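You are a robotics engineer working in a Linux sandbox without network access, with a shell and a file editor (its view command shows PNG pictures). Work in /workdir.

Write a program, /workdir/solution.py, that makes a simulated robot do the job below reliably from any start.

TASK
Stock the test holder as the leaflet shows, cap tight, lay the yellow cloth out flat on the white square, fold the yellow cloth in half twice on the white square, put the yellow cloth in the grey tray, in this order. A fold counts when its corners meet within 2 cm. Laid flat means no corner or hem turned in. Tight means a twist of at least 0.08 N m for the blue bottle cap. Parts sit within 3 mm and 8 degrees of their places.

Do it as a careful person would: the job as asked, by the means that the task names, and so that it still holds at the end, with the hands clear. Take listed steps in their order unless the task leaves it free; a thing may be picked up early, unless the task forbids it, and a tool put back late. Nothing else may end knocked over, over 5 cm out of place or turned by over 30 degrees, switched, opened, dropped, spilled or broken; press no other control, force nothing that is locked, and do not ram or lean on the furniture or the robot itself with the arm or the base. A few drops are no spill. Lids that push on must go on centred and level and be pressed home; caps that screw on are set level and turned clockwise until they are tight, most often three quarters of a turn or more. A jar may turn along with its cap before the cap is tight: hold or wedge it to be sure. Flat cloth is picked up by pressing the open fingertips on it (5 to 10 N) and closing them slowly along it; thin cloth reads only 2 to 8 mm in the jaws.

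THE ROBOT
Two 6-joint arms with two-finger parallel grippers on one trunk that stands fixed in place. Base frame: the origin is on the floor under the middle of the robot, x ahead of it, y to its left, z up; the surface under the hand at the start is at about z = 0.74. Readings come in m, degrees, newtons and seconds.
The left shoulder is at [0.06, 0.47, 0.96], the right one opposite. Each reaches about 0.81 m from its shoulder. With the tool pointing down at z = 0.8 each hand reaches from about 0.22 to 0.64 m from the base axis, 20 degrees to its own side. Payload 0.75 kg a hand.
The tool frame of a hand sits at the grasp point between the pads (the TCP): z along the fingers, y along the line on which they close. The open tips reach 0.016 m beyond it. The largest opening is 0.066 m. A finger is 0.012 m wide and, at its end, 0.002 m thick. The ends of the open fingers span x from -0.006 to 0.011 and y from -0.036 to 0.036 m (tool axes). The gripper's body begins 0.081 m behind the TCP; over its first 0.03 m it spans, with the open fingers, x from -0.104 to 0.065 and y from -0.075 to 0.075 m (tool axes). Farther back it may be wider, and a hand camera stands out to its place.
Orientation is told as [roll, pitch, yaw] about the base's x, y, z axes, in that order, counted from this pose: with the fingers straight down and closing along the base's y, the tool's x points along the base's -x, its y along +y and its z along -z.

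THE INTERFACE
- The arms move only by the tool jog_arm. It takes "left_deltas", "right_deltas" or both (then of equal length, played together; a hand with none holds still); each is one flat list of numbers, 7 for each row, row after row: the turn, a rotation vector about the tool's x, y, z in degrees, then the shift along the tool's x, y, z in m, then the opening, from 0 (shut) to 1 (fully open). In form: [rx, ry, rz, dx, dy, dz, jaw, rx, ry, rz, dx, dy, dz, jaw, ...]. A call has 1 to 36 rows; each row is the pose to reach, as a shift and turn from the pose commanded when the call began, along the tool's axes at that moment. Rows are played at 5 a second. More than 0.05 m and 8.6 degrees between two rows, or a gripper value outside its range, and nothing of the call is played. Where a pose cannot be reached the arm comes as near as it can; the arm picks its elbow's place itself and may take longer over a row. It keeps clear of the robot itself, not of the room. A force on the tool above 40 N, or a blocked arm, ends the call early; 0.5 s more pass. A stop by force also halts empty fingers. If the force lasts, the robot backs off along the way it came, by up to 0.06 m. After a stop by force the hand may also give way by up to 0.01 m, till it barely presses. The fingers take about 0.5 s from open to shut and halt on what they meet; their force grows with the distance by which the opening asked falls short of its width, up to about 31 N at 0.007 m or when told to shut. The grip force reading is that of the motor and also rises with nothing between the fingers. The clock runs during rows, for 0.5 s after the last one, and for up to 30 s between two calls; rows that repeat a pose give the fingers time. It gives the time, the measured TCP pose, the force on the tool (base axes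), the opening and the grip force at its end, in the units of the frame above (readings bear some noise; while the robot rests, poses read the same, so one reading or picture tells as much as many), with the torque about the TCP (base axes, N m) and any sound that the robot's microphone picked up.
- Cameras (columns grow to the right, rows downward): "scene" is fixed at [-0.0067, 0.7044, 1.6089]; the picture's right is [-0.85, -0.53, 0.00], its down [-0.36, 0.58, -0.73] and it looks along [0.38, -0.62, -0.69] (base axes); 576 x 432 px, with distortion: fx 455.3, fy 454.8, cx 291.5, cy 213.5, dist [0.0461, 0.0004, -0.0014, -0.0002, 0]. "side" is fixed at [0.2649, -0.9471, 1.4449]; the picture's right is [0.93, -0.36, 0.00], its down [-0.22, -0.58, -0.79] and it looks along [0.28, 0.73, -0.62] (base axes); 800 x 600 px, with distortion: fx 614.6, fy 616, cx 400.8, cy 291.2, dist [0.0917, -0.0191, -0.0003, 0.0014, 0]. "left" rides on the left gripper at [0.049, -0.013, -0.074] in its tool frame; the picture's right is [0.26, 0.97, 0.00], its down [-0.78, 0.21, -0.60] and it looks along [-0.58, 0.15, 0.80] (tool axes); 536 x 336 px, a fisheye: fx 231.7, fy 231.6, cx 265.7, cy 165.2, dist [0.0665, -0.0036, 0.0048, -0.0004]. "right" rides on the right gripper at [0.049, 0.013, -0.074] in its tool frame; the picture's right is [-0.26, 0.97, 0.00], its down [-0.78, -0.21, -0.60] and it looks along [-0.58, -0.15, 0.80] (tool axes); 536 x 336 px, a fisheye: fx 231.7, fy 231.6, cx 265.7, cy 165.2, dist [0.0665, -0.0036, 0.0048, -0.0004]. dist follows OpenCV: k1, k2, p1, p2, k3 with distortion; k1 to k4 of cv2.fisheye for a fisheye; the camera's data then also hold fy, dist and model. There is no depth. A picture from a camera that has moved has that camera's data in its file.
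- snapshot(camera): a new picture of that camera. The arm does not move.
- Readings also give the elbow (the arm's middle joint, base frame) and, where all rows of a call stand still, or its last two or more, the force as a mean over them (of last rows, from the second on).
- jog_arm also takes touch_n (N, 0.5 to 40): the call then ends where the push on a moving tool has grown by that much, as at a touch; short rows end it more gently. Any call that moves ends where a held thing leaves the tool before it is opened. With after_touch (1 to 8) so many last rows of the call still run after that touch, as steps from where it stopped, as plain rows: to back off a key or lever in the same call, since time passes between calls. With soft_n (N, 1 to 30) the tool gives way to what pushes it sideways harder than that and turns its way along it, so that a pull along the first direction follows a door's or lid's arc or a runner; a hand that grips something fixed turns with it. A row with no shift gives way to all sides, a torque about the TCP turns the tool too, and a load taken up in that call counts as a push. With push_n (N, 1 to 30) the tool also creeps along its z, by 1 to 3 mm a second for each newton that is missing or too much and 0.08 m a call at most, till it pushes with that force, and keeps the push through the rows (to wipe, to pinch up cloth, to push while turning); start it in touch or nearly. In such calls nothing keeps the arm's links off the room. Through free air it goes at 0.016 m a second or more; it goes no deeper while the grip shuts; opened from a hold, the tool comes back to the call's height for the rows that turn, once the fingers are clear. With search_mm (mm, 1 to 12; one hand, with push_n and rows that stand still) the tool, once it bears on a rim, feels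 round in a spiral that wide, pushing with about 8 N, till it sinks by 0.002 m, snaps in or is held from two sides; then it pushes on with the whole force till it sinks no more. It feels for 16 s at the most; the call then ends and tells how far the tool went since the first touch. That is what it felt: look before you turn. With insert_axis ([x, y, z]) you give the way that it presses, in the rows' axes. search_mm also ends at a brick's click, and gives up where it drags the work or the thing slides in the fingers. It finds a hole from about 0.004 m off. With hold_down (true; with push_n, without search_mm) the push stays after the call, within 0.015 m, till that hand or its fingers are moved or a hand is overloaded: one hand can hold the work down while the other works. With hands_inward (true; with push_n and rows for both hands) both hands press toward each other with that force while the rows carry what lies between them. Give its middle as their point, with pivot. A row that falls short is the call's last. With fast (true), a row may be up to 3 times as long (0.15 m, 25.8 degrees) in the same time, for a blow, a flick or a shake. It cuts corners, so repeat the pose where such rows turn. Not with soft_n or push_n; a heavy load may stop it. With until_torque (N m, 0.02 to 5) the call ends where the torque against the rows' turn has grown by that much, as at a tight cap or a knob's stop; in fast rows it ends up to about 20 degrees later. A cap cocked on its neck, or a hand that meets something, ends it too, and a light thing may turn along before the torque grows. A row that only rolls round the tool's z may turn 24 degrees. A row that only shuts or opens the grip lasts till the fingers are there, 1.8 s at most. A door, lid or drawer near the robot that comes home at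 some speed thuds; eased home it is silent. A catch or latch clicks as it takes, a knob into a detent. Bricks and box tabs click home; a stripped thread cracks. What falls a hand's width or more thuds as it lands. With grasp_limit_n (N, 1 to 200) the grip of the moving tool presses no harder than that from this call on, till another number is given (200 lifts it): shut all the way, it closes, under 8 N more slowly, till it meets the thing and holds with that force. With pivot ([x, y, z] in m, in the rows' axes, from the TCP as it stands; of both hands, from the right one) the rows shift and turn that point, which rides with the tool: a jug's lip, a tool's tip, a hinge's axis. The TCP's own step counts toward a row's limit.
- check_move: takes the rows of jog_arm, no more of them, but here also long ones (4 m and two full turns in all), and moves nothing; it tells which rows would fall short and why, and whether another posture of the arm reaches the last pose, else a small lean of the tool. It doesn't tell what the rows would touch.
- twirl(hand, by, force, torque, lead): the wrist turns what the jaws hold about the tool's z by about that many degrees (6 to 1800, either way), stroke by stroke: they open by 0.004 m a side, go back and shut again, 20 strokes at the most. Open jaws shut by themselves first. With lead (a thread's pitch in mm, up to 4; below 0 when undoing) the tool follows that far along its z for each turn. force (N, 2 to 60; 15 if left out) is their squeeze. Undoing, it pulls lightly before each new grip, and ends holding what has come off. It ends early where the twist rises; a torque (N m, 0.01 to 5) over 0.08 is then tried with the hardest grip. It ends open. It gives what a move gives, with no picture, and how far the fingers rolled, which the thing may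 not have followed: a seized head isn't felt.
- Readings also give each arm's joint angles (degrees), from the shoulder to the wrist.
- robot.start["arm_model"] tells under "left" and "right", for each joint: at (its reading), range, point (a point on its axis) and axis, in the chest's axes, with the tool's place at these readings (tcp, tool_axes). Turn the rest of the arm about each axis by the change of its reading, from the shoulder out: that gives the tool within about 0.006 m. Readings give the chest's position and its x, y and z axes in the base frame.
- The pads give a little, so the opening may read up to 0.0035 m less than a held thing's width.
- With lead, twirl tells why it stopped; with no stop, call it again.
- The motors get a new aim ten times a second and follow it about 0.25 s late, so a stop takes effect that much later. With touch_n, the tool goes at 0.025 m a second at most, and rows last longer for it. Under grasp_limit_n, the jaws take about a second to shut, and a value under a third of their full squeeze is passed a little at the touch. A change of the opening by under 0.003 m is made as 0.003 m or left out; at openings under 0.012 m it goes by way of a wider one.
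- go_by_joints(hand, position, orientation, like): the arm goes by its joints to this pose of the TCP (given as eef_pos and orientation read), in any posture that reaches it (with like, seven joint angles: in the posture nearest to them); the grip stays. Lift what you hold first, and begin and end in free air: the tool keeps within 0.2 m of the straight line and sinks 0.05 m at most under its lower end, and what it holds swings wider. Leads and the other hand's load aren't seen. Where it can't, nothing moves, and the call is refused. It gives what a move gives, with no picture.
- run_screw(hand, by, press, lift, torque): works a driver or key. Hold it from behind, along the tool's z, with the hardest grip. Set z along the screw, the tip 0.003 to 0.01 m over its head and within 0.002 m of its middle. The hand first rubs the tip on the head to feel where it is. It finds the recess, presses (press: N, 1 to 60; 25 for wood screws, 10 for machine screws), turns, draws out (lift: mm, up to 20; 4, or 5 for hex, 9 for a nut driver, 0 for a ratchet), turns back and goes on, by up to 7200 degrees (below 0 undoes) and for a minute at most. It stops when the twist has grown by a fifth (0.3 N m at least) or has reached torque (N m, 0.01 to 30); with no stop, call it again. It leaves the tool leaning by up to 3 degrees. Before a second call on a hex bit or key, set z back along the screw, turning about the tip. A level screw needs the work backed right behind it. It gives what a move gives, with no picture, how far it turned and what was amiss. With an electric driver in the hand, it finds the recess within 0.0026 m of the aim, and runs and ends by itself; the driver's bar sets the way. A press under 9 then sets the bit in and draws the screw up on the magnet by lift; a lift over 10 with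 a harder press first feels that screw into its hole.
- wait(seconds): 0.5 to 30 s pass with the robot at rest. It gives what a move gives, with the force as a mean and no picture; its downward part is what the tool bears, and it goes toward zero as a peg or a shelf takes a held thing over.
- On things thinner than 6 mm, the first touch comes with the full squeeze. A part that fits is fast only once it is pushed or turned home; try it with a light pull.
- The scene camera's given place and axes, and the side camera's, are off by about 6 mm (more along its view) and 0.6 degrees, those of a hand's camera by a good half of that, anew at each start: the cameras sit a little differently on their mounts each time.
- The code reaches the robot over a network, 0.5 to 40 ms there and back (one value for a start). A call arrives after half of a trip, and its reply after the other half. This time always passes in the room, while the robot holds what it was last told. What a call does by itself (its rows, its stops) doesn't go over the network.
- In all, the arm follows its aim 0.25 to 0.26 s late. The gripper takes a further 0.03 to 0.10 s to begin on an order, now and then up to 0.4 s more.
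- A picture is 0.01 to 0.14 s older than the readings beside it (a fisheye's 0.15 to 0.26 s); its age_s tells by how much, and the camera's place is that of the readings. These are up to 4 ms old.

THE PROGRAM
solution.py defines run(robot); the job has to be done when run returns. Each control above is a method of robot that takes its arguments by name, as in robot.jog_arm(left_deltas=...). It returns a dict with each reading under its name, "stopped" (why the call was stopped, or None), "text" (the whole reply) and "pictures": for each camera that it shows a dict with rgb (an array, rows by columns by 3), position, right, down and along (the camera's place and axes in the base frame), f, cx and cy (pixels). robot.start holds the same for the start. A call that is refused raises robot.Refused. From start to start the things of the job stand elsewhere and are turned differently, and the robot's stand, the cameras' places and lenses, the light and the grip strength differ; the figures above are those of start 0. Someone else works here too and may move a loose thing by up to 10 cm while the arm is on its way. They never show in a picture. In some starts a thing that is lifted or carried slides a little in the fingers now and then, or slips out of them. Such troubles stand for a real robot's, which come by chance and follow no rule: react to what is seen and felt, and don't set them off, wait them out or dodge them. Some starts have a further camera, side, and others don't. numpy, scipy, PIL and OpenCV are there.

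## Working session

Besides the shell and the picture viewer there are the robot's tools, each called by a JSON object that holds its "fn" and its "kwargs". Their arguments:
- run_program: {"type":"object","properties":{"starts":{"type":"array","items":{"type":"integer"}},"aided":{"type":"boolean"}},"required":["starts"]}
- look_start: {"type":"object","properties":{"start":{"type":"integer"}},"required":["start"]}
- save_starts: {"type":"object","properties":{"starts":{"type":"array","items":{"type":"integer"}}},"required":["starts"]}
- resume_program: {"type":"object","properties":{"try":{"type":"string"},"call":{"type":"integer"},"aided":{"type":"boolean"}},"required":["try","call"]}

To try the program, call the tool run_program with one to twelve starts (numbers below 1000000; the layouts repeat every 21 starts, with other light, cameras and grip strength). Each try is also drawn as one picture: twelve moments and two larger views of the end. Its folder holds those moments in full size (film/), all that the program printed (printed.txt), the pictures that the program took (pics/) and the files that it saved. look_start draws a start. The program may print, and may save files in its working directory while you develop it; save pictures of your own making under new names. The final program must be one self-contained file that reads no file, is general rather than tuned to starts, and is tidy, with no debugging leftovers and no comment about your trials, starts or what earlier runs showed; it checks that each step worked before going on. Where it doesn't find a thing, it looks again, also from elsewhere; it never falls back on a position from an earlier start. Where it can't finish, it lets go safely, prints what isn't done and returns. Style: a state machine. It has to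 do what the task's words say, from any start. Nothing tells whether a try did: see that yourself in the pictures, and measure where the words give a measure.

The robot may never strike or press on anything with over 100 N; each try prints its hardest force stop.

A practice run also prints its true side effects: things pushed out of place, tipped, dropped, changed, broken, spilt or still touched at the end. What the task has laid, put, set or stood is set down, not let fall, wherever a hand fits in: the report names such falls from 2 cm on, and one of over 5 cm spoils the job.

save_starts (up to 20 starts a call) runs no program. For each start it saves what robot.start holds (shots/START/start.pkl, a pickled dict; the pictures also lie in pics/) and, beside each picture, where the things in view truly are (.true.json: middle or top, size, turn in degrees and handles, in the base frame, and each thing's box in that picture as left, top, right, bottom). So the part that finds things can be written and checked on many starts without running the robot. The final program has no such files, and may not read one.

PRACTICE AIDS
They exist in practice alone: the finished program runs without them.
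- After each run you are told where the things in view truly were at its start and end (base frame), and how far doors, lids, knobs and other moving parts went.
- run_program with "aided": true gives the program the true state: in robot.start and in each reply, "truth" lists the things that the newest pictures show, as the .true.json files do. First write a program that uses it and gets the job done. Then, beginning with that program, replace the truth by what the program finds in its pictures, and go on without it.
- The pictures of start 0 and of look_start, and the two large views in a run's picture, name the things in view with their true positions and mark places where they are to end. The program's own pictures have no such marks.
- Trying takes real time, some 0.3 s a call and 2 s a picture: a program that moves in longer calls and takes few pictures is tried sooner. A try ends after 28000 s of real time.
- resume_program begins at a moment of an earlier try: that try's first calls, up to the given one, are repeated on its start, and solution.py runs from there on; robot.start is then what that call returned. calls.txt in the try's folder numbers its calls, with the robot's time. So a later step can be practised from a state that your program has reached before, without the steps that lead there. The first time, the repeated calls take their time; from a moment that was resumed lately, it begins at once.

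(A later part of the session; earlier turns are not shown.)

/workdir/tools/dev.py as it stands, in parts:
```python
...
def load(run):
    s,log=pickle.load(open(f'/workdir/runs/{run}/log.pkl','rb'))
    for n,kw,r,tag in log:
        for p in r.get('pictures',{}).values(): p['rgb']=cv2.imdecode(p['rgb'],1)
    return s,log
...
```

```bash
cd /workdir; cat src/e_scene.py src/f_room.py
```

```text
# ---------------------------------------------------------------- finding things on the bench

class Grid:
    """A patch of the bench, seen from above, in square cells."""

    def __init__(self, low, high, cell):
        self.low, self.cell = np.array(low[:2], float), cell
        self.xy = np.stack(np.meshgrid(*(np.arange(low[k], high[k], cell) for k in (0, 1))), -1)
        self.shape = self.xy.shape[:2]

    def read(self, values, X):
        return sample(values.astype(np.float32), (np.asarray(X)[..., :2] - self.low) / self.cell)

    def look(self, view, z):
        """Which cells, raised to a height, a view sees, and their colours."""
        X = at_height(self.xy, z).astype(np.float32)
        uv = view.pixels(X)
        seen = view.sees(X, uv)
        return seen, view.colours(uv[seen])

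    def vote(self, views, z, *colours):
        """For each colour, the share of the views that show it at each cell; near views count more."""
        total, weights = np.zeros((len(colours),) + self.shape, np.float32), np.zeros(self.shape, np.float32)
        for view in views:
            seen, rgb = self.look(view, z)
            weight = np.minimum(0.3 / norm(at_height(self.xy[seen], z) - view.t), 1.0) ** 3
            weights[seen] += weight
            for layer, colour in zip(total, colours):
                layer[seen] += weight * likeness(colour, rgb)
        return total / (weights + 0.15)

    def peaks(self, values, least, apart, most):
        tops = (values >= least) & (values == ndimage.maximum_filter(values, int(apart / self.cell) * 2 + 1))
        cells = np.argwhere(tops)[np.argsort(-values[tops])[:most]]
        return [tuple(cell) for cell in cells]

    def match(self, values, pattern, reach, yaws, most):
        """Places and yaws, best first, at which a pattern (a function of its own x and y) suits a map."""
        steps = np.arange(-int(reach / self.cell), int(reach / self.cell) + 1) * self.cell
        around = at_height(np.stack(np.meshgrid(steps, steps), -1), 0.0)
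        scores = []
        for yaw in yaws:
            own = around @ about("z", yaw)
            kernel = pattern(np.abs(own[..., 0]), np.abs(own[..., 1])).astype(np.float32)
            kernel /= np.where(kernel > 0, (kernel > 0).sum(), (kernel < 0).sum())
            scores.append(cv2.filter2D(values, -1, kernel, borderType=cv2.BORDER_CONSTANT))
        return [(self.xy[cell], yaws[np.argmax([score[cell] for score in scores])])
                for cell in self.peaks(np.max(scores, 0), 0.25, 0.02, most)]


BENCH_GRID = Grid([0.24, -0.78], [0.80, 0.52], 0.003)


def nearest_views(views, point, count=7):
    return sorted((view for view in views if view.sees(point)), key=lambda view: norm(view.t - point))[:count]


class Fixture:
    """A flat thing on the bench: its origin at the bench's height, and its axes."""

    def __init__(self, origin, axes):
        self.origin, self.axes = np.array(origin, float), axes

    def moved(self, p, R):
        return type(self)(p + R @ self.origin, R @ self.axes)

    def place(self, own):
        return self.origin + np.asarray(own) @ self.axes.T

    def own(self, X):
        return (X - self.origin) @ self.axes

    def border(self, half_x, half_y, z):
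        """Points along the sides of a rectangle round the origin, and the sides' directions."""
        corners = np.array([[-half_x, -half_y, z], [half_x, -half_y, z], [half_x, half_y, z], [-half_x, half_y, z]])
        sides, share = np.roll(corners, -1, 0) - corners, np.linspace(0.08, 0.92, 16)
        points = corners[:, None] + sides[:, None] * share[:, None]
        return self.place(points.reshape(-1, 3)), np.repeat(unit(sides), len(share), 0) @ self.axes.T

    def fit(self, views, freedoms, others=(), **options):
        p, R, met = fit_motion(views, lambda view, p, R: self.moved(p, R).lines(view, others), self.origin, freedoms, **options)
        return self.moved(p, R), met

    @classmethod
    def find(cls, views, whiteness, z, grid=BENCH_GRID):
        """The best fitting one in some views, or None."""
        freedoms = shifts(*np.diag([0.01, 0.01, 0.005])) + turns(UP * 5)
        found = [cls(at_height(xy, z), about("z", yaw + flip)).fit(nearest_views(views, at_height(xy, z)), freedoms,
                                                                    reaches=(0.01, 0.007, 0.004, 0.002, 0.001))
                 for xy, yaw in grid.match(whiteness, cls.pattern, cls.REACH, cls.YAWS, 3) for flip in cls.FLIPS]
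        best, met = max(found, key=lambda pair: pair[1], default=(None, 0.0))
        return best if met > 0.4 else None


class Square(Fixture):
    """The white square of tape."""

    HALF, TAPE = 0.15, 0.01
    REACH, YAWS, FLIPS = 0.24, range(-45, 45, 5), [0]

    @classmethod
    def pattern(cls, x, y):
        off = np.abs(np.maximum(x, y) - cls.HALF)
        return (off < 0.005) * 1.0 - ((off > 0.015) & (off < 0.025))

    def lines(self, view, others):
        points, tangents = self.border(self.HALF, self.HALF, 0.0)
        seen = view.sees(points)
        return [(points[seen], tangents[seen], self.TAPE)]


class Tray(Fixture):
    """The grey tray."""

    HALF, WALL, HEIGHT, FLOOR = 0.0875, 0.004, 0.022, 0.003
    REACH, YAWS, FLIPS = 0.15, range(-45, 45, 5), [0]

    @classmethod
    def pattern(cls, x, y):
        out = np.maximum(x, y) - cls.HALF
        return (out < 0) * 1.0 - ((out > 0.003) & (out < 0.015))

    def lines(self, view, others):
        points, tangents = self.border(self.HALF - self.WALL / 2, self.HALF - self.WALL / 2, self.HEIGHT)
        seen = view.sees(points)
        return [(points[seen], tangents[seen], self.WALL)]

    def distance(self, X):
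        x, y, z = np.moveaxis(self.own(X), -1, 0)
        off = np.abs(np.maximum(np.abs(x), np.abs(y)) - self.HALF + self.WALL / 2) - self.WALL / 2
        return np.maximum(off, z - self.HEIGHT)


class Holder(Fixture):
    """The test holder: a plate with a socket for each part (x, y, the rim's middle radius and height, in mm)."""

    HALF_X, HALF_Y, PLATE, WALL = 0.038, 0.08, 0.006, 0.003
    REACH, YAWS, FLIPS = 0.11, range(-90, 90, 6), [0, 180]
    SOCKETS = [(BOTTLE, 6.7, 52.0, 19.5, 28), (LOUPE, 12.4, 3.8, 16.5, 18), (BRUSH, -23.8, 4.2, 7.5, 34),
               (CELL, -16.0, -29.9, 9.5, 26), (CELL, 15.9, -46.2, 9.5, 26), (CELL, -16.1, -63.9, 9.5, 26)]
    TUBES = [Shape("socket", [(0, 0, None), (0, r + 1.5, None), (h, r + 1.5, None), (h, 0)]) for *_, r, h in SOCKETS]

    @classmethod
    def pattern(cls, x, y):
        out = np.maximum(x - cls.HALF_X, y - cls.HALF_Y)
        return (out < 0) * 1.0 - ((out > 0.004) & (out < 0.016))

    @property
    def tubes(self):
        return [Body(tube, self.place([x / 1000, y / 1000, 0.0])) for tube, (_, x, y, _, _) in zip(self.TUBES, self.SOCKETS)]

    def seat(self, number):
        """The part of a socket as it sits there."""
        return Body(self.SOCKETS[number][0], self.tubes[number].at(self.PLATE))

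    def lines(self, view, others):
        tubes, groups = self.tubes, []
        for tube in tubes:
            ring = circle(int(12 + 2000 * tube.shape.radius))
            points = tube.at(tube.shape.length) + ring * (tube.shape.radius - self.WALL / 2)
            seen = in_sight(view, points, [other for other in tubes if other is not tube] + list(others))
            groups.append((points[seen], np.cross(UP, ring[seen])))
        return [(np.vstack([g[0] for g in groups]), np.vstack([g[1] for g in groups]), self.WALL)]

    def distance(self, X):
        x, y, z = np.moveaxis(self.own(X), -1, 0)
        return np.maximum.reduce([np.abs(x) - self.HALF_X, np.abs(y) - self.HALF_Y, z - self.PLATE])


def resting(shape, xy, z, axis):
    """A part that stands or lies on a surface, with its middle over a point."""
    lift = shape.length / 2 if abs(axis[2]) > 0.5 else shape.radius
    return Body(shape, at_height(xy, z + lift) - np.asarray(axis) * shape.length / 2, axis)


def colour_fit(views, bodies, floor=None, hiders=()):
    """For several poses of one shape: how well the pictures show its colours there and, given the height
    of the bench, bare bench round it."""
    points, normals, colours = bodies[0].shape.skin()
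    frames, feet = np.array([frame_around(body.axis) for body in bodies]), np.array([body.foot for body in bodies])
    points, normals = points @ frames.swapaxes(1, 2) + feet[:, None], normals @ frames.swapaxes(1, 2)
    if floor is not None:
        ends = np.array([[body.at(0.0), body.at(body.shape.length)] for body in bodies])
        ring = circle(12)
        end = ends[np.arange(len(ends))[:, None], np.argmax(ring @ ends.swapaxes(1, 2), 2)]
        points = np.hstack([points, at_height(end + ring * (bodies[0].shape.radius + 0.007), floor)])
        normals = np.hstack([normals, np.broadcast_to(ring * 0.9 + UP * 0.1, (len(bodies), 12, 3))])
        colours = np.r_[colours, ["bench"] * 12]
    names = sorted(set(colours))
    agree, weights = np.zeros((2, len(names), len(bodies)))
    for view in views:
        uv = view.pixels(points)
        seen = in_sight(view, points.reshape(-1, 3), hiders).reshape(uv.shape[:2]) if hiders else view.sees(points, uv)
        weight = seen * ramp(np.sum(normals * unit(view.t - points), -1), 0.15, 0.8)
        rgb = view.colours(uv)
        for k, name in enumerate(names):
            mine = colours == name
            agree[k] += np.sum(weight[:, mine] * likeness(name, rgb[:, mine]), 1)
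            weights[k] += np.sum(weight[:, mine], 1)
    shares = (agree + 0.3) / (weights + 0.5)
    return np.exp(np.log(0.05 + 0.95 * shares).mean(0))


def settle(views, body, others=(), wide=0.004):
    """A resting part fitted to the pictures, and how well its edges agree."""
    freedoms = shifts(*np.diag([wide, wide, 0.0015 if len(views) > 2 else 0.0002])) + turns(UP * 6)
    return fit_body(views, body, body.middle, freedoms, others)


def best_pose(views, shape, xy, colour, bench):
    """The resting pose of a part that best explains a spot of one of its colours, and a score for it."""
    points, _, colours = shape.skin()
    marks = points[colours == colour, 2] - shape.length / 2
    nudges = 0.004 * np.array(list(itertools.product((-1, 0, 1), (-1, 0, 1), [0])))
    results = [(0.0, None)]
    for axes in ([UP], [-UP], circle(24)):
        poses = [resting(shape, at_height(xy, 0.0) - axis * mark + nudge, bench, axis) for axis in axes
                 for mark in np.linspace(marks.min(), marks.max(), 3) for nudge in (nudges[4:5] if len(axes) > 1 else nudges)]
        scores = colour_fit(views, poses, bench)
        if scores.max() > 0.3:
            best = poses[np.argmax(scores)]
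            if len(axes) > 1:
                poses = [resting(shape, best.middle + best.axis * slide + nudge * 0.6, bench, about("z", turn) @ best.axis)
                         for slide in np.linspace(-0.25, 0.25, 9) * shape.length for turn in (-6, 0, 6) for nudge in nudges[::2]]
                best = poses[np.argmax(colour_fit(views, poses, bench))]
            clearest = sorted(views, key=lambda view: -colour_fit([view], [best], bench)[0])[:4]
            body, met = settle(clearest, best)
            results.append((met * colour_fit(clearest, [body], bench)[0], body))
    return max(results, key=lambda pair: pair[0])


def find_parts(views, bench, taken, grid=BENCH_GRID):
    """All loose parts in some views, standing either way up or lying, outside the cells that other things take."""
    keys = {BOTTLE: ("blue", (0.033, 0.02)), CAP: ("blue", (0.012,)), LOUPE: ("black", (0.012,)),
            BRUSH: ("orange", (0.006,)), CELL: ("yellow", (0.045, 0.008))}
    found = []
    for shape, (colour, heights) in keys.items():
        for height in heights:
            share = grid.vote(views, bench + height, colour)[0]
            size = shape.radius / grid.cell
            blob = cv2.GaussianBlur(share, None, 0.5 * size) - 1.4 * cv2.GaussianBlur(share, None, 3 * size)
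            for cell in grid.peaks(blob * ~taken, 0.1, 0.015, 8):
                near = nearest_views(views, at_height(grid.xy[cell], bench + height), 6)
                if len(near) >= 2:
                    found.append(best_pose(near, shape, grid.xy[cell], colour, bench))
    parts = []
    for score, body in sorted(found, key=lambda pair: -pair[0]):
        if score > 0.35 and sum(part.shape is body.shape for part in parts) < (3 if body.shape is CELL else 1):
            if all(part.distance(body.middle) > 0.002 for part in parts):
                parts.append(body)
    return parts


def skyline(views, bench, grid=BENCH_GRID):
    """How high things may stand in each cell: no view sees bare bench through them."""
    heights, solid = np.zeros(grid.shape), np.ones(grid.shape, bool)
    for height in np.r_[0.004:0.06:0.008, 0.06:0.16:0.016]:
        X = at_height(grid.xy[solid], bench + height)
        through, seen = np.zeros((2, len(X)))
        for view in views:
            uv = view.pixels(X)
            sees = view.sees(X, uv)
            seen += sees
            through += sees * likeness("bench", view.colours(uv))
        solid[solid] = (through < 0.9) & (seen >= 2)
        heights[solid] = height + 0.004
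    return heights


# ---------------------------------------------------------------- the workplace

class Workplace:
    """What is known of the bench, and the means to look at it and to get about over it."""

    BENCH_GUESS = 0.74
    # Places to look from: x, y, z, heading, lean and roll of the hand.
    SURVEY = {
        "right": [(0.42, -0.50, 1.02, 0, 0, 0), (0.54, -0.44, 0.93, 5, 0, 50), (0.60, -0.42, 0.98, 5, 10, -40),
                  (0.42, -0.30, 0.95, -20, 25, 0), (0.56, -0.26, 0.94, 25, 0, -70), (0.40, -0.33, 0.96, 65, 25, -20),
                  (0.34, -0.22, 1.03, 40, 0, -20), (0.56, -0.18, 1.0, 30, 10, 10), (0.54, -0.10, 0.95, 35, 15, 120),
                  (0.45, -0.02, 0.94, 50, 15, -50)],
        "left": [(0.40, 0.38, 1.03, -15, 0, 0), (0.52, 0.30, 0.94, -20, 0, -60), (0.58, 0.22, 1.0, -25, 10, 30),
                 (0.40, 0.24, 0.95, 10, 25, 0), (0.36, 0.16, 1.03, -45, 0, 20), (0.42, 0.26, 0.95, -75, 25, 20),
                 (0.53, 0.10, 0.96, -35, 15, -120), (0.46, 0.03, 0.94, -48, 15, 45), (0.52, 0.08, 1.0, -40, 15, 0)],
    }

    def __init__(self, robot):
        self.robot, self.estimate = robot, Estimate()
        self.arms = [Arm(robot, hand) for hand in HANDS]
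        self.cameras = {arm: Camera(arm, robot.start["pictures"][arm.hand], self.estimate) for arm in self.arms}
        self.bench, self.calibrated = self.BENCH_GUESS, False
        self.holder = self.tray = self.square = None
        self.loose, self.seated = [], {}
        self.clutter, self.heap = np.zeros((2,) + BENCH_GRID.shape)

    def look(self, arm):
        arm.pause()
        return View(self.cameras[arm], self.robot.snapshot(camera=arm.hand)["pictures"][arm.hand])

    def bodies(self, without=None):
        known = self.loose + list(self.seated.values()) + (self.holder.tubes if self.holder else [])
        return [body for body in known if body is not without]

    def room_at(self, X, without=None, cloth=True):
        """How far points lie from everything but the bench top itself."""
        heights = BENCH_GRID.read(np.maximum(self.clutter, self.heap * cloth), X)
        room = np.where(heights > 0.002, X[..., 2] - self.bench - heights, 0.1)
        low, high = X.reshape(-1, 3).min(0) - 0.08, X.reshape(-1, 3).max(0) + 0.08
        near = [body for body in self.bodies(without) if np.all((low < body.middle) & (body.middle < high))]
        for thing in near + [fixture for fixture in (self.holder, self.tray) if fixture]:
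            room = np.minimum(room, thing.distance(X))
        return room

    def clearance(self, poses, opening, without=None, held=None, cloth=True):
        """The least room that a hand, with what it holds, has in each of some poses."""
        points, margins = hand_points(opening)
        if held:
            skin = held.shape.skin()[0] @ frame_around(held.axis).T + held.foot
            points, margins = np.vstack([points, skin]), np.r_[margins, np.full(len(skin), 0.004)]
        X = points @ np.array([R.T for _, R in poses]) + np.array([p for p, _ in poses])[:, None]
        over_bench = np.where(margins > 0, X[..., 2] - self.bench, 0.1)
        return (np.minimum(self.room_at(X, without, cloth), over_bench) - margins).min(1)

    def travel(self, arm, pose, held=None, opening=None, least_rise=0.0):
        """Take a hand to a pose, going over whatever is in the way."""
        here, goal = arm.pose, arm.joints_for(*pose, margin=0.0)
        if goal is None:
            raise Failed(f"the {arm.hand} hand cannot reach {np.round(pose[0], 3)}")
        wide = max(arm.opening, opening or 0.0)
        for level in min(here[0][2], pose[0][2]) + np.arange(0.0, 0.3, 0.02):
            up = self.raised(arm, here, max(level - here[0][2], least_rise))
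            down = self.raised(arm, pose, level - pose[0][2])[::-1]
            first, last = ([arm.q] + up)[-1], (down + [goal])[0]
            across = [first + (last - first) * s for s in np.linspace(0, 1, 4 + int(np.abs(last - first).max() / 0.08))]
            room = self.clearance([arm.chain.pose(q + arm.offsets) for q in across], wide, held=held)
            ends = np.minimum(np.arange(len(room)), np.arange(len(room))[::-1])
            if np.all(room > np.minimum(0.005 * (1 + ends), 0.02)):
                break
        else:
            raise Failed(f"the {arm.hand} hand finds no clear way")
        if arm.astray or not held:
            if up:
                play({arm: arm.commands_for(up)})
            up = []
            if not held and self.swing_is_safe(first, last, arm):
                if opening is not None and abs(opening - arm.opening) > 0.002:
                    arm.grip(opening)
                arm.swing(last)
                first = last
            elif arm.astray:
                arm.swing(arm.q)
        count = arm.rows_needed([arm.chain.pose(last)], 0.035, arm.chain.pose(first))[0]
        count = max(count, int(np.abs(last - first).max() / 0.13))
        path = up + [first + (last - first) * s for s in np.arange(1, count + 1) / count] + down[1:] + [goal]
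        if np.abs(np.array(path) - arm.q).max() > 0.02 or opening is not None and abs(opening - arm.opening) > 0.002:
            if not play({arm: arm.commands_for(path)}, opening):
                raise Failed(f"the {arm.hand} arm was stopped on its way: {arm.reply['stopped']}")

    def swing_is_safe(self, first, last, arm):
        return min(arm.chain.pose(q)[0][2] for q in (first, last)) > self.bench + 0.18

    @staticmethod
    def raised(arm, pose, rise):
        """Motor angles that lift a pose, drawing it in where the reach runs out."""
        path, (p, R) = [], pose
        for _ in range(int(np.ceil(rise / 0.02 - 0.1))):
            p = p + UP * 0.02
            for inward in np.arange(0.0, 0.03, 0.004):
                q = arm.joints_for(p - toward(arm.heading_to(p)) * inward, R, margin=0.0)
                if q is not None:
                    p = p - toward(arm.heading_to(p)) * inward
                    path.append(q)
                    break
        return path

    def park(self, arm):
        side = np.sign(arm.chain.shoulder[1])
        pose = np.array([0.36, 0.52 * side, self.bench + 0.26]), tool_axes(10 * side)
        if norm(arm.pose[0] - pose[0]) > 0.16:
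            self.travel(arm, pose, opening=arm.MAX_OPENING)

    def other(self, arm):
        return self.arms[1 - self.arms.index(arm)]

    def look_round(self):
        views = []
        for arm in self.arms:
            self.park(self.other(arm))
            for x, y, z, *angles in self.SURVEY[arm.hand]:
                self.travel(arm, (np.array([x, y, z]), tool_axes(*angles)), opening=arm.MAX_OPENING)
                views.append(self.look(arm))
        return views

    def survey(self, views):
        """Calibrate the arms, the first time, and find everything on the bench."""
        if not self.calibrated:
            agreeing = calibrate(self.estimate, views)
            if np.median(agreeing) < 15:
                raise Failed("the pictures have too little in common to calibrate the arms")
            for arm in self.arms:
                arm.offsets = self.estimate[arm.hand + " joints"]
            for view in views:
                del view.depth
            self.calibrated = True
        grid = BENCH_GRID
        whiteness = grid.vote(views, self.bench + 0.012, "white")[0]
        self.holder = self.holder or Holder.find(views, whiteness, self.bench)
        self.square = self.square or Square.find(views, grid.vote(views, self.bench, "white")[0], self.bench)
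        self.tray = Tray.find(views, whiteness, self.bench)
        if not (self.holder and self.square and self.tray):
            raise Failed("the holder, the square or the tray is not to be seen")
        self.bench = (self.holder.origin[2] + self.square.origin[2]) / 2
        heights, floor = skyline(views, self.bench), at_height(grid.xy, self.bench)
        large = ndimage.binary_opening(heights > 0.01, np.ones((15, 15)))
        cloth = ndimage.binary_opening(grid.vote(views, self.bench + 0.01, "yellow")[0] > 0.6, np.ones((5, 5)))
        in_holder = self.holder.distance(floor) < 0.004
        in_tray = np.abs(self.tray.own(floor)[..., :2]).max(-1) < Tray.HALF + 0.004
        modelled = ndimage.binary_dilation(in_holder | in_tray | cloth, iterations=6)
        large = ndimage.binary_dilation(large & ~modelled, iterations=2)
        self.loose = find_parts(views, self.bench, large | in_holder)
        self.clutter = ndimage.maximum_filter(heights * large * ~modelled, 3)
        self.heap = heights * ndimage.binary_dilation(cloth, iterations=1)
```

```bash
cd /workdir; cat src/g_parts.py src/h_stock.py exp/rec.py exp/ses.py exp/e6.py tools/dev.py
```

```text
# ---------------------------------------------------------------- handling the parts

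PAD = np.array([0.003, 0.0, 0.011])
GRIP_HEIGHT = {BOTTLE: 0.038, CAP: 0.008, LOUPE: 0.025, BRUSH: 0.056, CELL: 0.036}


def hold(shape, angle):
    """A part between the pads, in tool axes, with its top turned by an angle from the wrist toward the tool's x."""
    axis = about("y", -angle) @ -UP
    pad = PAD * [shape is not CAP, 1, 1]
    return Body(shape, pad - axis * GRIP_HEIGHT[shape], axis)


def pose_holding(held, body, spin):
    """The tool's pose that puts a held part where a body is, spun about the body's axis by so many degrees."""
    R = frame_around(body.axis) @ about("z", spin) @ frame_around(held.axis).T
    return body.foot - R @ held.foot, R


def pose_near(held, body, R):
    """The tool's pose that puts a held part where a body is, with the least turn from given axes."""
    R = rotation(np.cross(R @ held.axis, body.axis)) @ R
    return body.foot - R @ held.foot, R


class Transfer:
    """One carry of a part: the arm, the tool's poses at both ends, and where the part is to go."""

    def __init__(self, arm, part, target, pick, place):
        self.arm, self.part, self.target, self.pick, self.place = arm, part, target, pick, place


class Planner:
    """Chooses how to take a part and where to put it, by way of the bench where it cannot go straight home."""

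    ANGLES = (0, 15, -15, 30, -30, 45, -45, 55, -55, 70, -70, 90, -90, 110, -110, 125, -125, 135, -135, 150, -150)

    def __init__(self, place, part, goal):
        self.place, self.part, self.goal, self.known = place, part, goal, {}

    def best_pose(self, arm, body, angle):
        """The cost and the tool's pose of the best way to have a part there in a certain hold."""
        if (arm, body, angle) not in self.known:
            self.known[arm, body, angle] = self.search(arm, body, angle)
        return self.known[arm, body, angle]

    def search(self, arm, body, angle):
        held, options = hold(body.shape, angle), []
        opening = 2 * body.shape.radius + (0.008 if body is self.goal else 0.012)
        for spin in range(0, 360, 10):
            p, R = pose_holding(held, body, spin)
            if R[2, 2] > -0.55 or abs(R[2, 1]) > 0.2:
                continue
            tips = p[2] + hand_points(opening)[0][:16] @ R[2]
            p = p + UP * max(self.place.bench + 0.001 - tips.min(), 0.0)
            joints = [arm.joints_for(p + UP * rise, R) for rise in (0.0, 0.05)]
            if all(q is not None for q in joints):
                options.append((max(map(arm.strain, joints)) + 3 * abs(R[2, 1]), (p, R)))
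        if not options:
            return np.inf, None
        poses = [(p + UP * rise, R) for _, (p, R) in options for rise in (0.0, 0.015, 0.035)]
        room = self.place.clearance(poses, opening, without=self.part).reshape(-1, 3).min(1)
        costs = np.where(room > 0.0015, [cost for cost, _ in options] + 2 * ramp(room, 0.009, 0.0015), np.inf)
        return costs.min(), options[np.argmin(costs)][1]

    def transfer(self, source, target):
        """The cost and the best way of one carry."""
        best = np.inf, None
        for arm in self.place.arms:
            if max(arm.distance_to(source.middle), arm.distance_to(target.middle)) > 0.76:
                continue
            for angle in self.ANGLES[:1] if target is self.goal and target.shape is CAP else self.ANGLES:
                leans = [abs(abs(angle) - angle_between(body.axis, UP)) for body in (source, target)]
                cost = sum((lean / 45) ** 2 for lean in leans)
                if max(leans) < 56 and cost < best[0]:
                    ends = []
                    for body in (target, source):
                        more, pose = self.best_pose(arm, body, angle) if cost < best[0] else (np.inf, None)
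                        cost, ends = cost + more, [pose] + ends
                    if cost < best[0]:
                        best = cost, Transfer(arm, source, target, *ends)
        return best

    def free_spots(self):
        """Bare places on the bench, those that suit the arm at the holder first."""
        place, grid = self.place, Grid([0.32, -0.5], [0.62, 0.3], 0.03)
        spots = grid.xy.reshape(-1, 2)
        around = np.vstack([circle(12) * radius for radius in (0.0, 0.018, 0.036, 0.05)])
        free = place.room_at(at_height(spots[:, None] + around[:, :2], place.bench + 0.004), self.part).min(1) > 0.004
        free &= np.abs(place.tray.own(at_height(spots, 0.0))[:, :2]).max(1) > Tray.HALF
        main = min(place.arms, key=lambda arm: arm.distance_to(self.goal.foot))
        reached = np.any([(arm.distance_to(spots) < 0.72) & (arm.distance_to(self.part.middle) < 0.76) for arm in place.arms], 0)
        spots = spots[free & reached]
        cost = np.abs(main.distance_to(spots) - 0.48) + 0.15 * norm(spots - self.part.middle[:2])
        return spots[np.argsort(cost)], main

    def next_transfer(self):
        direct = self.transfer(self.part, self.goal)
        if direct[0] < 4.5:
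            return direct[1]
        spots, main = self.free_spots()
        shape, options, tried = self.part.shape, [(direct[0] - 2, direct[1])], []
        for spot in spots:
            if any(norm(spot - other) < 0.04 for other in tried):
                continue
            tried.append(spot)
            lying = [toward(main.heading_to(spot) + turn) for turn in (180, 140, 220, 90, 270)]
            for axes in ([] if shape is BRUSH else [[UP]]) + ([lying] if self.part.axis[2] < 0.5 else []):
                for axis in axes:
                    target = resting(shape, spot, self.place.bench, axis)
                    cost, first = self.transfer(self.part, target)
                    gain = main.distance_to(self.part.middle) - main.distance_to(spot) + 0.3 * (axis[2] - self.part.axis[2])
                    if first:
                        rest = self.transfer(target, self.goal)[0]
                        options.append((0.5 * cost + (rest if rest < np.inf else 10 - gain if gain > 0.03 else np.inf), first))
            if sum(cost < 10 for cost, _ in options) >= 4 or len(tried) > 14:
                break
        cost, best = min(options, key=lambda option: option[0])
        if cost == np.inf:
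            raise Failed(f"no hand can get at the {shape.name}")
        return best


class Carry:
    """Carries out a transfer."""

    def __init__(self, place, transfer):
        self.place, self.transfer, self.arm, self.shape = place, transfer, transfer.arm, transfer.part.shape
        self.held = None

    def pick_up(self):
        """Look at the part from close by and take it."""
        place, arm, part, shape, (p, R) = self.place, self.arm, self.transfer.part, self.shape, self.transfer.pick
        opening = 2 * shape.radius + 0.012
        top = max(part.at(0)[2], part.at(shape.length)[2]) + shape.radius * (abs(part.axis[2]) < 0.5)
        rise = min(max(top + 0.028 - p[2], 0.04), 0.05)
        place.park(place.other(arm))
        place.travel(arm, (p + UP * rise, R), opening=max(opening, 0.04))
        view, others = place.look(arm), place.bodies(without=part)
        seen, met = settle([view], part, others)
        if met * colour_fit([view], [seen], hiders=others)[0] < 0.2:
            raise Moved(f"the {shape.name} is not where it was")
        p, R = pose_near(part.seen_from(p, R), seen, R)
        arm.move([(p + UP * rise * 0.6, R)], opening=opening)
        if not arm.move([(p, R)], step=0.015, touch_n=18) or arm.pose[0][2] > p[2] + 0.006:
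            raise Moved(f"something is in the way of the {shape.name}")
        arm.aim(np.zeros(3), p, within=0.0007)
        arm.grip(0.0, rows=3)
        place.loose.remove(part)
        if not self.grips:
            arm.grip(opening)
            raise Moved(f"the fingers did not find the {shape.name}")
        held = seen.seen_from(*arm.pose)
        self.held = Body(shape, held.foot * [1, 0, 1], held.axis * [1, 0, 1])

    @property
    def grips(self):
        width = 2 * self.shape.radius_at(GRIP_HEIGHT[self.shape] - 0.004)
        return width - 0.007 < self.arm.opening < 2 * self.shape.radius + 0.004

    @property
    def body(self):
        return self.held.moved(*self.arm.pose)

    def check_hold(self):
        """See how the part lies in the hand, where it may have slid. Gives the view."""
        view = self.place.look(self.arm)
        if not self.grips:
            raise Moved(f"the {self.shape.name} has slipped out of the fingers")
        p, R = view.tool
        pad, tries = p + R @ PAD, []
        freedoms = shifts(R[:, 0] * 0.002, R[:, 1] * 0.0005, R[:, 2] * 0.002) + turns(R[:, 1] * 3, R[:, 0] * 1.0)
        for slide, turn in itertools.product((0.0, 0.005, 0.01, -0.005), (0, 10, -10, 20, -20)):
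            swung = rotation(R[:, 1] * np.radians(turn))
            guess = self.held.moved(p, R).moved(pad - swung @ pad - UP * slide, swung)
            seen, met = fit_body([view], guess, pad, freedoms, reaches=(0.004, 0.002, 0.001, 0.0006))
            tries.append((met * colour_fit([view], [seen])[0] * (0.85 if slide or turn else 1.0), seen))
        score, seen = max(tries, key=lambda pair: pair[0])
        note("hold", self.shape.name, round(tries[0][0], 2), round(score, 2), (seen.seen_from(p, R).foot - self.held.foot) * 1e3, angle_between(seen.axis, R @ self.held.axis))
        if score > 0.2:
            self.held = seen.seen_from(p, R)
        return view

    def over(self, point, height):
        return pose_near(self.held, Body(self.shape, point + UP * height, self.transfer.target.axis), self.transfer.place[1])

    def bring_over(self, point):
        try:
            self.place.travel(self.arm, self.over(point, 0.016), held=self.held, least_rise=0.02)
        finally:
            if not self.grips:
                raise Moved(f"the {self.shape.name} has slipped out of the fingers")
        return self.check_hold()

    def lower_to(self, height, step):
        self.arm.shift(UP * (height - self.body.foot[2]), step=step)

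    def enter(self, mouth, depth):
        """Lead the part's foot into a mouth. Tells whether it went in by a depth."""
        arm = self.arm
        arm.move([self.over(mouth, 0.006)], step=0.005)
        arm.aim(self.held.foot, mouth)
        self.lower_to(mouth[2] - depth - 0.003, 0.004)
        note("enter", (self.body.foot - mouth) * 1e3, arm.force)
        if self.body.foot[2] > mouth[2] - depth:
            arm.press(8, search_mm=4, insert_axis=(arm.pose[1].T @ -UP).tolist())
            note("searched", (self.body.foot - mouth) * 1e3, arm.force)
        return self.body.foot[2] < mouth[2] - depth

    def let_go(self):
        arm = self.arm
        arm.bear(arm.q, np.zeros(3))
        arm.grip(2 * self.shape.radius + 0.008, rows=2)
        self.held = None
        arm.shift(UP * 0.05, step=0.02)

    def set_down(self):
        """Put the part on the bench, for another grip."""
        target = self.transfer.target
        self.bring_over(target.foot)
        self.arm.move([self.over(target.foot, 0.006), self.over(target.foot, -0.002)], step=0.005)
        self.let_go()
        self.place.loose.append(target)

    def seat(self, number):
        """Put the part into its socket."""
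        place = self.place
        for _ in range(3):
            tube = place.holder.tubes[number]
            view = self.bring_over(tube.at(tube.shape.length))
            holder, _ = place.holder.fit([view], shifts(*np.diag([0.002, 0.002, 0.0005])) + turns(UP * 0.3),
                                         others=[*place.seated.values(), self.held.moved(*view.tool)], reaches=(0.003, 0.0015, 0.001))
            tube = holder.tubes[number]
            if self.enter(tube.at(tube.shape.length), 0.003):
                self.lower_to(tube.at(Holder.PLATE)[2] - 0.002, 0.008)
                note("home", (self.body.foot - tube.at(Holder.PLATE)) * 1e3, self.arm.force)
                if self.body.foot[2] < tube.at(Holder.PLATE)[2] + 0.008:
                    return self.let_go()
            self.lower_to(tube.at(tube.shape.length)[2] + 0.02, 0.01)
        raise Failed(f"the {self.shape.name} does not go into its socket")

    def set_on_bottle(self):
        """Put the cap on the bottle's neck, and keep hold of it."""
        place = self.place
        for _ in range(3):
            bottle = place.holder.seat(0)
            view = self.bring_over(bottle.at(BOTTLE.length))
            bottle, _ = fit_body([view], bottle, bottle.at(BOTTLE.length), shifts(*np.diag([0.002, 0.002, 0.0005])),
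                                 others=[self.held.moved(*view.tool), place.holder.tubes[0]], reaches=(0.003, 0.0015, 0.001))
            if self.enter(bottle.at(BOTTLE.length), 0.002):
                return
            self.lower_to(bottle.at(BOTTLE.length)[2] + 0.02, 0.01)
        raise Failed("the cap does not go onto the bottle")


class Capping:
    """Screws the cap down. The bottle would spin in its socket, so for the last turn it is tilted until it jams."""

    PITCH, THREAD = 0.003, 530
    ROLL_LIMIT, JAM_TILT = 160, 5.5

    def __init__(self, place, arm):
        self.place, self.arm, self.turned = place, arm, 0.0
        if arm.astray:
            arm.swing(arm.q)
        arm.bear(arm.q, -UP * 3)
        self.start = arm.pose[0]

    def joints(self, tilt=0.0):
        """Motor angles with the fingers on the cap, as far down as it has got, tilted sideways with the bottle."""
        arm, side = self.arm, toward(self.arm.heading_to(self.start) + 90)
        p = self.start - UP * self.PITCH * np.clip(self.turned, 0, self.THREAD) / 360
        pivot, swung = at_height(p, self.place.bench + 0.017), rotation(np.cross(UP, side) * np.radians(tilt))
        q = arm.joints_for(pivot + swung @ (p - pivot), swung @ tool_axes(arm.heading_to(p)), margin=0.0)
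        if q is None:
            raise Failed("the hand cannot stand upright over the bottle")
        return np.r_[q[:5], arm.q[5]], side

    def turn(self, degrees, wedge=0.0):
        """Turn the cap, with new grips as needed and with a sideways force. Gives the twists read on the way."""
        arm, sense, twists = self.arm, np.sign(degrees), []
        while abs(degrees) > 1:
            if self.ROLL_LIMIT - sense * np.degrees(arm.q[5]) < min(abs(degrees), 200 if wedge else 60):
                arm.grip(2 * CAP.radius + 0.01)
                arm.roll(-sense * self.ROLL_LIMIT - np.degrees(arm.q[5]))
                play({arm: arm.commands_for([self.joints()[0]])})
                arm.grip(0.0, rows=2)
            if abs(arm.opening - 2 * CAP.radius) > 0.005:
                raise Moved("the fingers have lost the cap")
            stroke = sense * min(abs(degrees), self.ROLL_LIMIT - sense * np.degrees(arm.q[5]))
            q, side = self.joints(self.JAM_TILT if wedge else 0.0)
            arm.bear(q, side * wedge - UP * 4 * (sense > 0))
            count = int(np.ceil(abs(stroke) / (25 if wedge else 80)))
            twists += [sense * arm.roll(stroke / count) for _ in range(count)]
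            self.turned, degrees = self.turned + stroke, degrees - stroke
            arm.bear(self.joints()[0], np.zeros(3))
        return twists

    def tighten(self):
        """Tells whether the twist rose well beyond that of the running thread."""
        running = np.median(self.turn(400))
        for wedge in (6, 8, 10):
            twists = self.turn(200, wedge)
            note("twist", running, np.round(twists, 2), (self.arm.pose[0] - self.start) * 1e3, self.arm.opening)
            if np.mean(twists[-5:]) - running > 0.12:
                return True
        return False
import pickle, traceback
np.set_printoptions(precision=3,suppress=True,linewidth=190)
class Rec:
    """dev only: records all calls"""
    def __init__(s,robot):
        s._r=robot; s.start=robot.start; s.Refused=robot.Refused; s.log=[]; s.tag=''; s.truth=robot.start.get('truth')
    def __getattr__(s,name):
        f=getattr(s._r,name)
        def call(**kw):
            try: r=f(**kw)
            except s.Refused as e:
                s.log.append((name,kw,{'refused':str(e)},s.tag)); raise
            q=dict(r); q['pictures']={c:{k:(cv2.imencode('.png',v)[1] if k=='rgb' else v) for k,v in p.items()} for c,p in r.get('pictures',{}).items()}
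            if name!='snapshot' and not q['pictures']: q.pop('truth',None)
            if r.get('truth'): s.truth=r['truth']
            s.log.append((name,kw,q,s.tag)); return r
        return call
    def save(s): pickle.dump((s.start,s.log),open('log.pkl','wb'))
def run(robot):
    rb=Rec(robot)
    try: main(rb)
    except Exception: traceback.print_exc(file=__import__('sys').stdout)
    finally: rb.save()
import os,re,sys,time
def session(rb):
    """dev: a workplace, surveyed or taken from the cache"""
    sys.stdout=open('out.txt','w',buffering=1)
    st=int(re.search(r'start(\d+)',os.getcwd()).group(1)); f=f'/workdir/cal/w{st}.pkl'
    if os.path.exists(f):
        c=pickle.load(open(f,'rb')); rb.start=c['start']; W=Workplace(rb); W.estimate.x,W.estimate.cov=c['x'],c['cov']; W.calibrated=True
        for a in W.arms: a.offsets=W.estimate[a.hand+' joints']
        W.bench,W.clutter,W.heap=c['bench'],c['clutter'],c['heap']
        W.holder,W.tray,W.square=[k(*v) for k,v in zip((Holder,Tray,Square),c['fix'])]
        W.loose=[Body({s.name:s for s in GRIP_HEIGHT}[n],f_,a_) for n,f_,a_ in c['loose']]
        r=rb.wait(seconds=0.5)
        for a in W.arms: a.read(r,astray=True); a.jaw=float(np.clip(a.opening/0.066,0,1)) if a.squeeze<3 else 0.0
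    else:
        W=Workplace(rb); rb.tag='survey'; W.survey(W.look_round()); rb.tag=''
        s=dict(rb.start)
        pickle.dump(dict(start=s,x=W.estimate.x,cov=W.estimate.cov,bench=W.bench,clutter=W.clutter,heap=W.heap,fix=[(k.origin,k.axes) for k in (W.holder,W.tray,W.square)],loose=[(b.shape.name,b.foot,b.axis) for b in W.loose]),open(f,'wb'))
    print('start',st,'bench',round(W.bench,4),[(b.shape.name,b.middle.round(3).tolist()) for b in W.loose])
    return W
def thing(rb,name):
    r=[t for t in rb.truth or [] if t['name']==name]
    return r[0] if r else None
NAMES={'bottle':'cleaner bottle','loupe':'black loupe','cap':'blue bottle cap','cell':'green test cell','brush':'orange brush'}
def true_of(rb,b):
    r=[t for t in rb.truth or [] if t['name']==NAMES[b.shape.name]]
    if not r: return None
    t=min(r,key=lambda t:norm(t['centre']-b.middle)); return t['centre'],t['tilt'],t['yaw'],t['foot_top_z']
def show(a,label=''):
    r=a.reply; p,R=a.pose
    print('  ',label,'t',r['t'],'p',(p*1e3).round(1),'F',a.force.round(1),'open',a.opening,'gf',a.squeeze,r['stopped'] or '')
def note(*a): print('    ',*a)
def main(rb):
    W=session(rb)
    goals=[W.holder.seat(k) for k in range(6)]
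    order=[(0,goals[0]),('cap',Body(CAP,goals[0].at(0.066)))]+list(enumerate(goals))[1:]
    fails=0
    for k,goal in order:
        while k not in W.seated and fails<4:
            C=None
            try:
                c=[b for b in W.loose if b.shape is goal.shape]
                if not c: raise Moved('no '+goal.shape.name)
                part=min(c,key=lambda b:norm(b.middle-goal.foot))
                t0=time.process_time(); T=Planner(W,part,goal).next_transfer(); a=T.arm
                print(a.reply['t'],len(rb.log),goal.shape.name,a.hand,part.middle,part.axis,'direct' if T.target is goal else T.target.middle,'lean',[round(angle_between(x[1][:,2],-UP)) for x in (T.pick,T.place)],'cpu',round(time.process_time()-t0,1))
                C=Carry(W,T); rb.tag='pick'; C.pick_up(); rb.tag='hold'
                if T.target is not goal: C.set_down(); continue
                if k=='cap':
                    C.set_on_bottle(); print('   tight',Capping(W,a).tighten()); C.let_go(); goal=Body(CAP,goals[0].at(0.0615))
                else: C.seat(k)
                rb.tag='check'; view=W.look(a); others=W.bodies(); seen,met=fit_body([view],goal,goal.middle,shifts(*np.diag([.002,.002,.002])),others)
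                print('   check',(seen.foot-goal.foot)*1e3,round(met,2),colour_fit([view],[seen],hiders=others).round(2),true_of(rb,goal))
                W.seated[k]=goal
            except Failed as e:
                fails+=1; print('FAILED',repr(e),len(rb.log),[a.reply['stopped'] for a in W.arms])
                if C and C.held and C.grips: return
                rb.tag='survey'; W.survey(W.look_round()); print([(b.shape.name,b.middle.round(3).tolist(),b.axis[2].round()) for b in W.loose])
    W.park(W.arms[1]); print('DONE',len(W.seated),W.arms[1].reply['t'])
import sys,pickle,types,re,time; sys.path.insert(0,'/workdir'); sys.path.insert(0,'/workdir/tools')
from lib import *
from mont import mont
np.set_printoptions(precision=2,suppress=True,linewidth=190)
def base(s):
    rb=types.SimpleNamespace(start=s); A={h:Arm(rb,h) for h in HANDS}; E=Estimate()
    return A,E,{h:Camera(A[h],s['pictures'][h],E) for h in HANDS}
def load(run):
    s,log=pickle.load(open(f'/workdir/runs/{run}/log.pkl','rb'))
    for n,kw,r,tag in log:
        for p in r.get('pictures',{}).values(): p['rgb']=cv2.imdecode(p['rgb'],1)
    return s,log
def views_of(log,A,C):
    V=[]
    for k,(n,kw,r,tag) in enumerate(log):
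        if 't' in r:
            for a in A.values(): a.read(r)
        if n=='snapshot' and kw['camera'] in HANDS:
            c=kw['camera']; v=View(C[c],r['pictures'][c]); v.name=c
            v.tag=tag; v.k=k+1; v.truth=r.get('truth'); V.append(v)
    return V
def start_of(run): return int(re.search(r'start(\d+)',run).group(1))
def cal_views(run):
    s,log=load(run); c=pickle.load(open(f'/workdir/cal/{"w" if int(run[:3])>11 else ""}{start_of(run)}.pkl','rb'))
    A,E,C=base(c['start']); E.x,E.cov=c['x'][:24],c['cov'][:24,:24]
    for h in HANDS: A[h].offsets=E[h+' joints']
    return c['start'],A,E,C,views_of(log,A,C)
def crop(v,X,half=0.05,size=300):
    c=v.pixels(X); r=half/norm(np.array(X)-v.t)*v.lens.focal[0]; s=size/2/r
    Mx=np.array([[-s,0,size/2+s*c[0]],[0,-s,size/2+s*c[1]]])
    return cv2.warpAffine(v.rgb[...,::-1],Mx,(size,size),flags=cv2.INTER_CUBIC),lambda uv:-np.asarray(uv)*s+Mx[:,2]
def dots(im,uv,col=(0,0,255),r=1):
    for u in np.reshape(uv,(-1,2)): cv2.circle(im,(int(u[0]*8),int(u[1]*8)),r*8,col,-1,cv2.LINE_AA,3)
SH={'cleaner bottle':BOTTLE,'black loupe':LOUPE,'blue bottle cap':CAP,'green test cell':CELL,'orange brush':BRUSH}
def true_body(t):
    sh=SH[t['name']]; ax=UP if t['tilt']<45 else toward(t['yaw']+90)
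    return Body(sh,np.array(t['centre'])-ax*max(t['size'][2],sh.length)/2,ax)

def workplace(run):
    """a Workplace from the cache, without a robot"""
    st=run if isinstance(run,int) else start_of(run); c=pickle.load(open(f'/workdir/cal/w{st}.pkl','rb'))
    W=Workplace(types.SimpleNamespace(start=c['start'])); W.estimate.x,W.estimate.cov=c['x'],c['cov']; W.calibrated=True
    for a in W.arms: a.offsets=W.estimate[a.hand+' joints']
    W.bench,W.clutter,W.heap=c['bench'],c['clutter'],c['heap']
    W.holder,W.tray,W.square=[k(*v) for k,v in zip((Holder,Tray,Square),c['fix'])]
    W.loose=[Body({s.name:s for s in GRIP_HEIGHT}[n],f_,a_) for n,f_,a_ in c['loose']]
    return W
```

```bash
cd /workdir; ls runs | tr '\n' ' '; cat tools/mont.py tools/cl.py exp/e3.py; python3 - <<'E'
import json,glob
t=json.load(open(glob.glob('/workdir/shots/0/pics/*scene*.true.json')[0]))
for x in (t if isinstance(t,list) else t.get('things',t)):
    if 'cloth' in x['name'] or 'square' in x['name'] or 'tray' in x['name']: print(x)
E
```

```text
003_start0 004_start0 004_start4 005_start2 006_start21 006_start26 006_start3 006_start31 006_start37 006_start7 007_start21 007_start26 007_start3 008_start21 008_start26 009_start21 009_start26 010_start21 010_start26 010_start37 011_start21 012_start21 012_start26 012_start3 013_start3 014_start3 015_start3 016_start3 017_start3 018_start3 019_start3 020_start0 020_start1 020_start12 020_start14 020_start16 020_start17 020_start19 020_start2 020_start4 020_start5 020_start7 020_start9 import sys, cv2, numpy as np
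def mont(files, cols, out, scale=1.0, labels=None):
    ims=[cv2.imread(f) if isinstance(f,str) else f for f in files]
    ims=[cv2.resize(i,None,fx=scale,fy=scale,interpolation=cv2.INTER_AREA if scale<1 else cv2.INTER_CUBIC) for i in ims]
    h=max(i.shape[0] for i in ims); w=max(i.shape[1] for i in ims)
    rows=(len(ims)+cols-1)//cols
    M=np.zeros((rows*h,cols*w,3),np.uint8)
    for k,i in enumerate(ims):
        r,c=divmod(k,cols); M[r*h:r*h+i.shape[0],c*w:c*w+i.shape[1]]=i
        lab=labels[k] if labels else (files[k].split('/')[-1][:-4] if isinstance(files[k],str) else str(k))
        cv2.putText(M,lab,(c*w+3,r*h+14),cv2.FONT_HERSHEY_SIMPLEX,0.45,(0,0,255),1)
    cv2.imwrite(out,M)
if __name__=='__main__':
    mont(sys.argv[4:],int(sys.argv[2]),sys.argv[1],float(sys.argv[3]))
"""montage of crops round the cloth in all snapshots of runs: cl.py out cols size half run..."""
import sys; sys.path.insert(0,'/workdir/tools')
from dev import *
import re
def cal_views(run):
    s,log=load(run); st=int(re.search(r'start(\d+)',run).group(1)); c=pickle.load(open(f'/workdir/cal/{st}.pkl','rb'))
    A,E,M=base(c['start']); E.x,E.cov,E.slots=c['x'],c['cov'],c['slots']
    for h in HANDS: A[h].offsets=E[h+' joints']
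    return views_of(s,log,A,E,M)
if __name__=='__main__':
    ims=[];L=[]
    for run in sys.argv[5:]:
        for v in cal_views(run):
            c=[t for t in v.truth or [] if t['name']=='yellow cloth']
            if not c: continue
            c=c[0]; im,f=crop(v,np.array(c['centre']),float(sys.argv[4]),int(sys.argv[3]))
            for k,p in enumerate(c['own_corners']): cv2.circle(im,tuple(int(a) for a in f(v.pixels(np.array(p)))),2,[(0,0,255),(255,0,0),(255,0,255),(255,255,255)][k],-1)
            ims.append(im); L.append(f"{run[9:]} {v.k} {v.name} {c['lies_open']}")
    mont(ims,int(sys.argv[2]),sys.argv[1],labels=L)
def main(rb):
    W=session(rb)
    for k in range(6):
        goal=W.holder.seat(k); tube=W.holder.tubes[k]
        for attempt in range(3):
            part=min([b for b in W.loose if b.shape is goal.shape],key=lambda b:norm(b.middle-goal.foot))
            t0=time.process_time(); T=Planner(W,part,goal).next_transfer(); a=T.arm
            print(goal.shape.name,a.hand,'direct' if T.target is goal else T.target.middle,'lean',[round(angle_between(x[1][:,2],-UP)) for x in (T.pick,T.place)],'cpu',round(time.process_time()-t0,1))
            rb.tag='pick'; held=pick_up(W,T); show(a,'grip'); print('   held',held.foot*1e3,held.axis)
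            rim=tube.at(tube.shape.length) if T.target is goal else T.target.foot
            def over(h): return pose_near(held,Body(goal.shape,rim+UP*h,T.target.axis),T.place[1])
            W.travel(a,over(0.014),held=held,least_rise=0.02)
            rb.tag='hold'; view,h2,met=check_hold(W,a,held); print('   seen',h2.foot*1e3,h2.axis,round(met,2),'true',true_of(rb,h2.moved(*a.pose)),h2.moved(*a.pose).middle); held=h2
            if T.target is goal:
                H,met=W.holder.fit([view],shifts([.002,0,0],[0,.002,0],[0,0,.0005])+turns(UP*.3),others=W.bodies()[:-6]+[held.moved(*view.tool)],reaches=(.003,.0015,.001))
                rim2=H.tubes[k].at(tube.shape.length); print('   holder',(rim2-rim)*1e3,round(met,2)); rim=rim2
                def err(): return ((held.moved(*a.pose).foot-rim)*1e3).round(1)
                a.move([over(0.005)],step=0.005); print('   over',err(),end=' '); t=a.reply['t']
                a.aim(held.foot,rim); print('aimed',err(),round(a.reply['t']-t,1))
                a.shift(-UP*(held.moved(*a.pose).foot[2]-rim[2]+0.005),step=0.004); print('   in',err(),a.force)
                if err()[2]>-2:
                    a.press(8,search_mm=4,insert_axis=(a.pose[1].T@-UP).tolist()); print('   search',err(),a.force,a.reply['stopped'],[l for l in a.reply['text'].split('\n') if not re.match(r'(t|left_|right_|chest)',l)])
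                a.shift(-UP*(held.moved(*a.pose).foot[2]-(rim[2]-tube.shape.length+Holder.PLATE)+0.002),step=0.008); print('   home',err(),a.force,true_of(rb,goal))
            else:
                a.move([over(-0.001)],step=0.006); print('   down',held.moved(*a.pose).foot-rim)
            b=held.moved(*a.pose); a.grip(2*goal.shape.radius+0.008,rows=2); a.shift(UP*0.05,step=0.02)
            rb.tag='check'; view=W.look(a); print('   after',true_of(rb,b),T.target.middle)
            if T.target is goal: W.seated[k]=goal; break
            W.loose.append(T.target)
{'name': 'yellow cloth', 'centre': [0.479, -0.274, 0.762], 'corners': [[0.407, -0.209, 0.743], [0.429, -0.374, 0.742], [0.511, -0.369, 0.761], [0.553, -0.246, 0.744]], 'top_z': 0.798, 'own_corners': [[0.45, -0.193, 0.741], [0.409, -0.285, 0.741], [0.429, -0.374, 0.742], [0.56, -0.272, 0.741]], 'lies_open': 0.3, 'box': [299, 152, 355, 197]}
{'name': 'white square', 'top': [0.485, 0.04, 0.74], 'size': [0.31, 0.31], 'yaw': -90.0}
{'name': 'grey tray', 'top': [0.405, -0.491, 0.743], 'size': [0.167, 0.167], 'yaw': -81.0}
{'name': 'grey tray', 'centre': [0.405, -0.491, 0.751], 'size': [0.175, 0.175, 0.022], 'yaw': -81.0, 'tilt': 0, 'foot_top_z': [0.74, 0.762], 'box': [344, 125, 410, 169]}
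```

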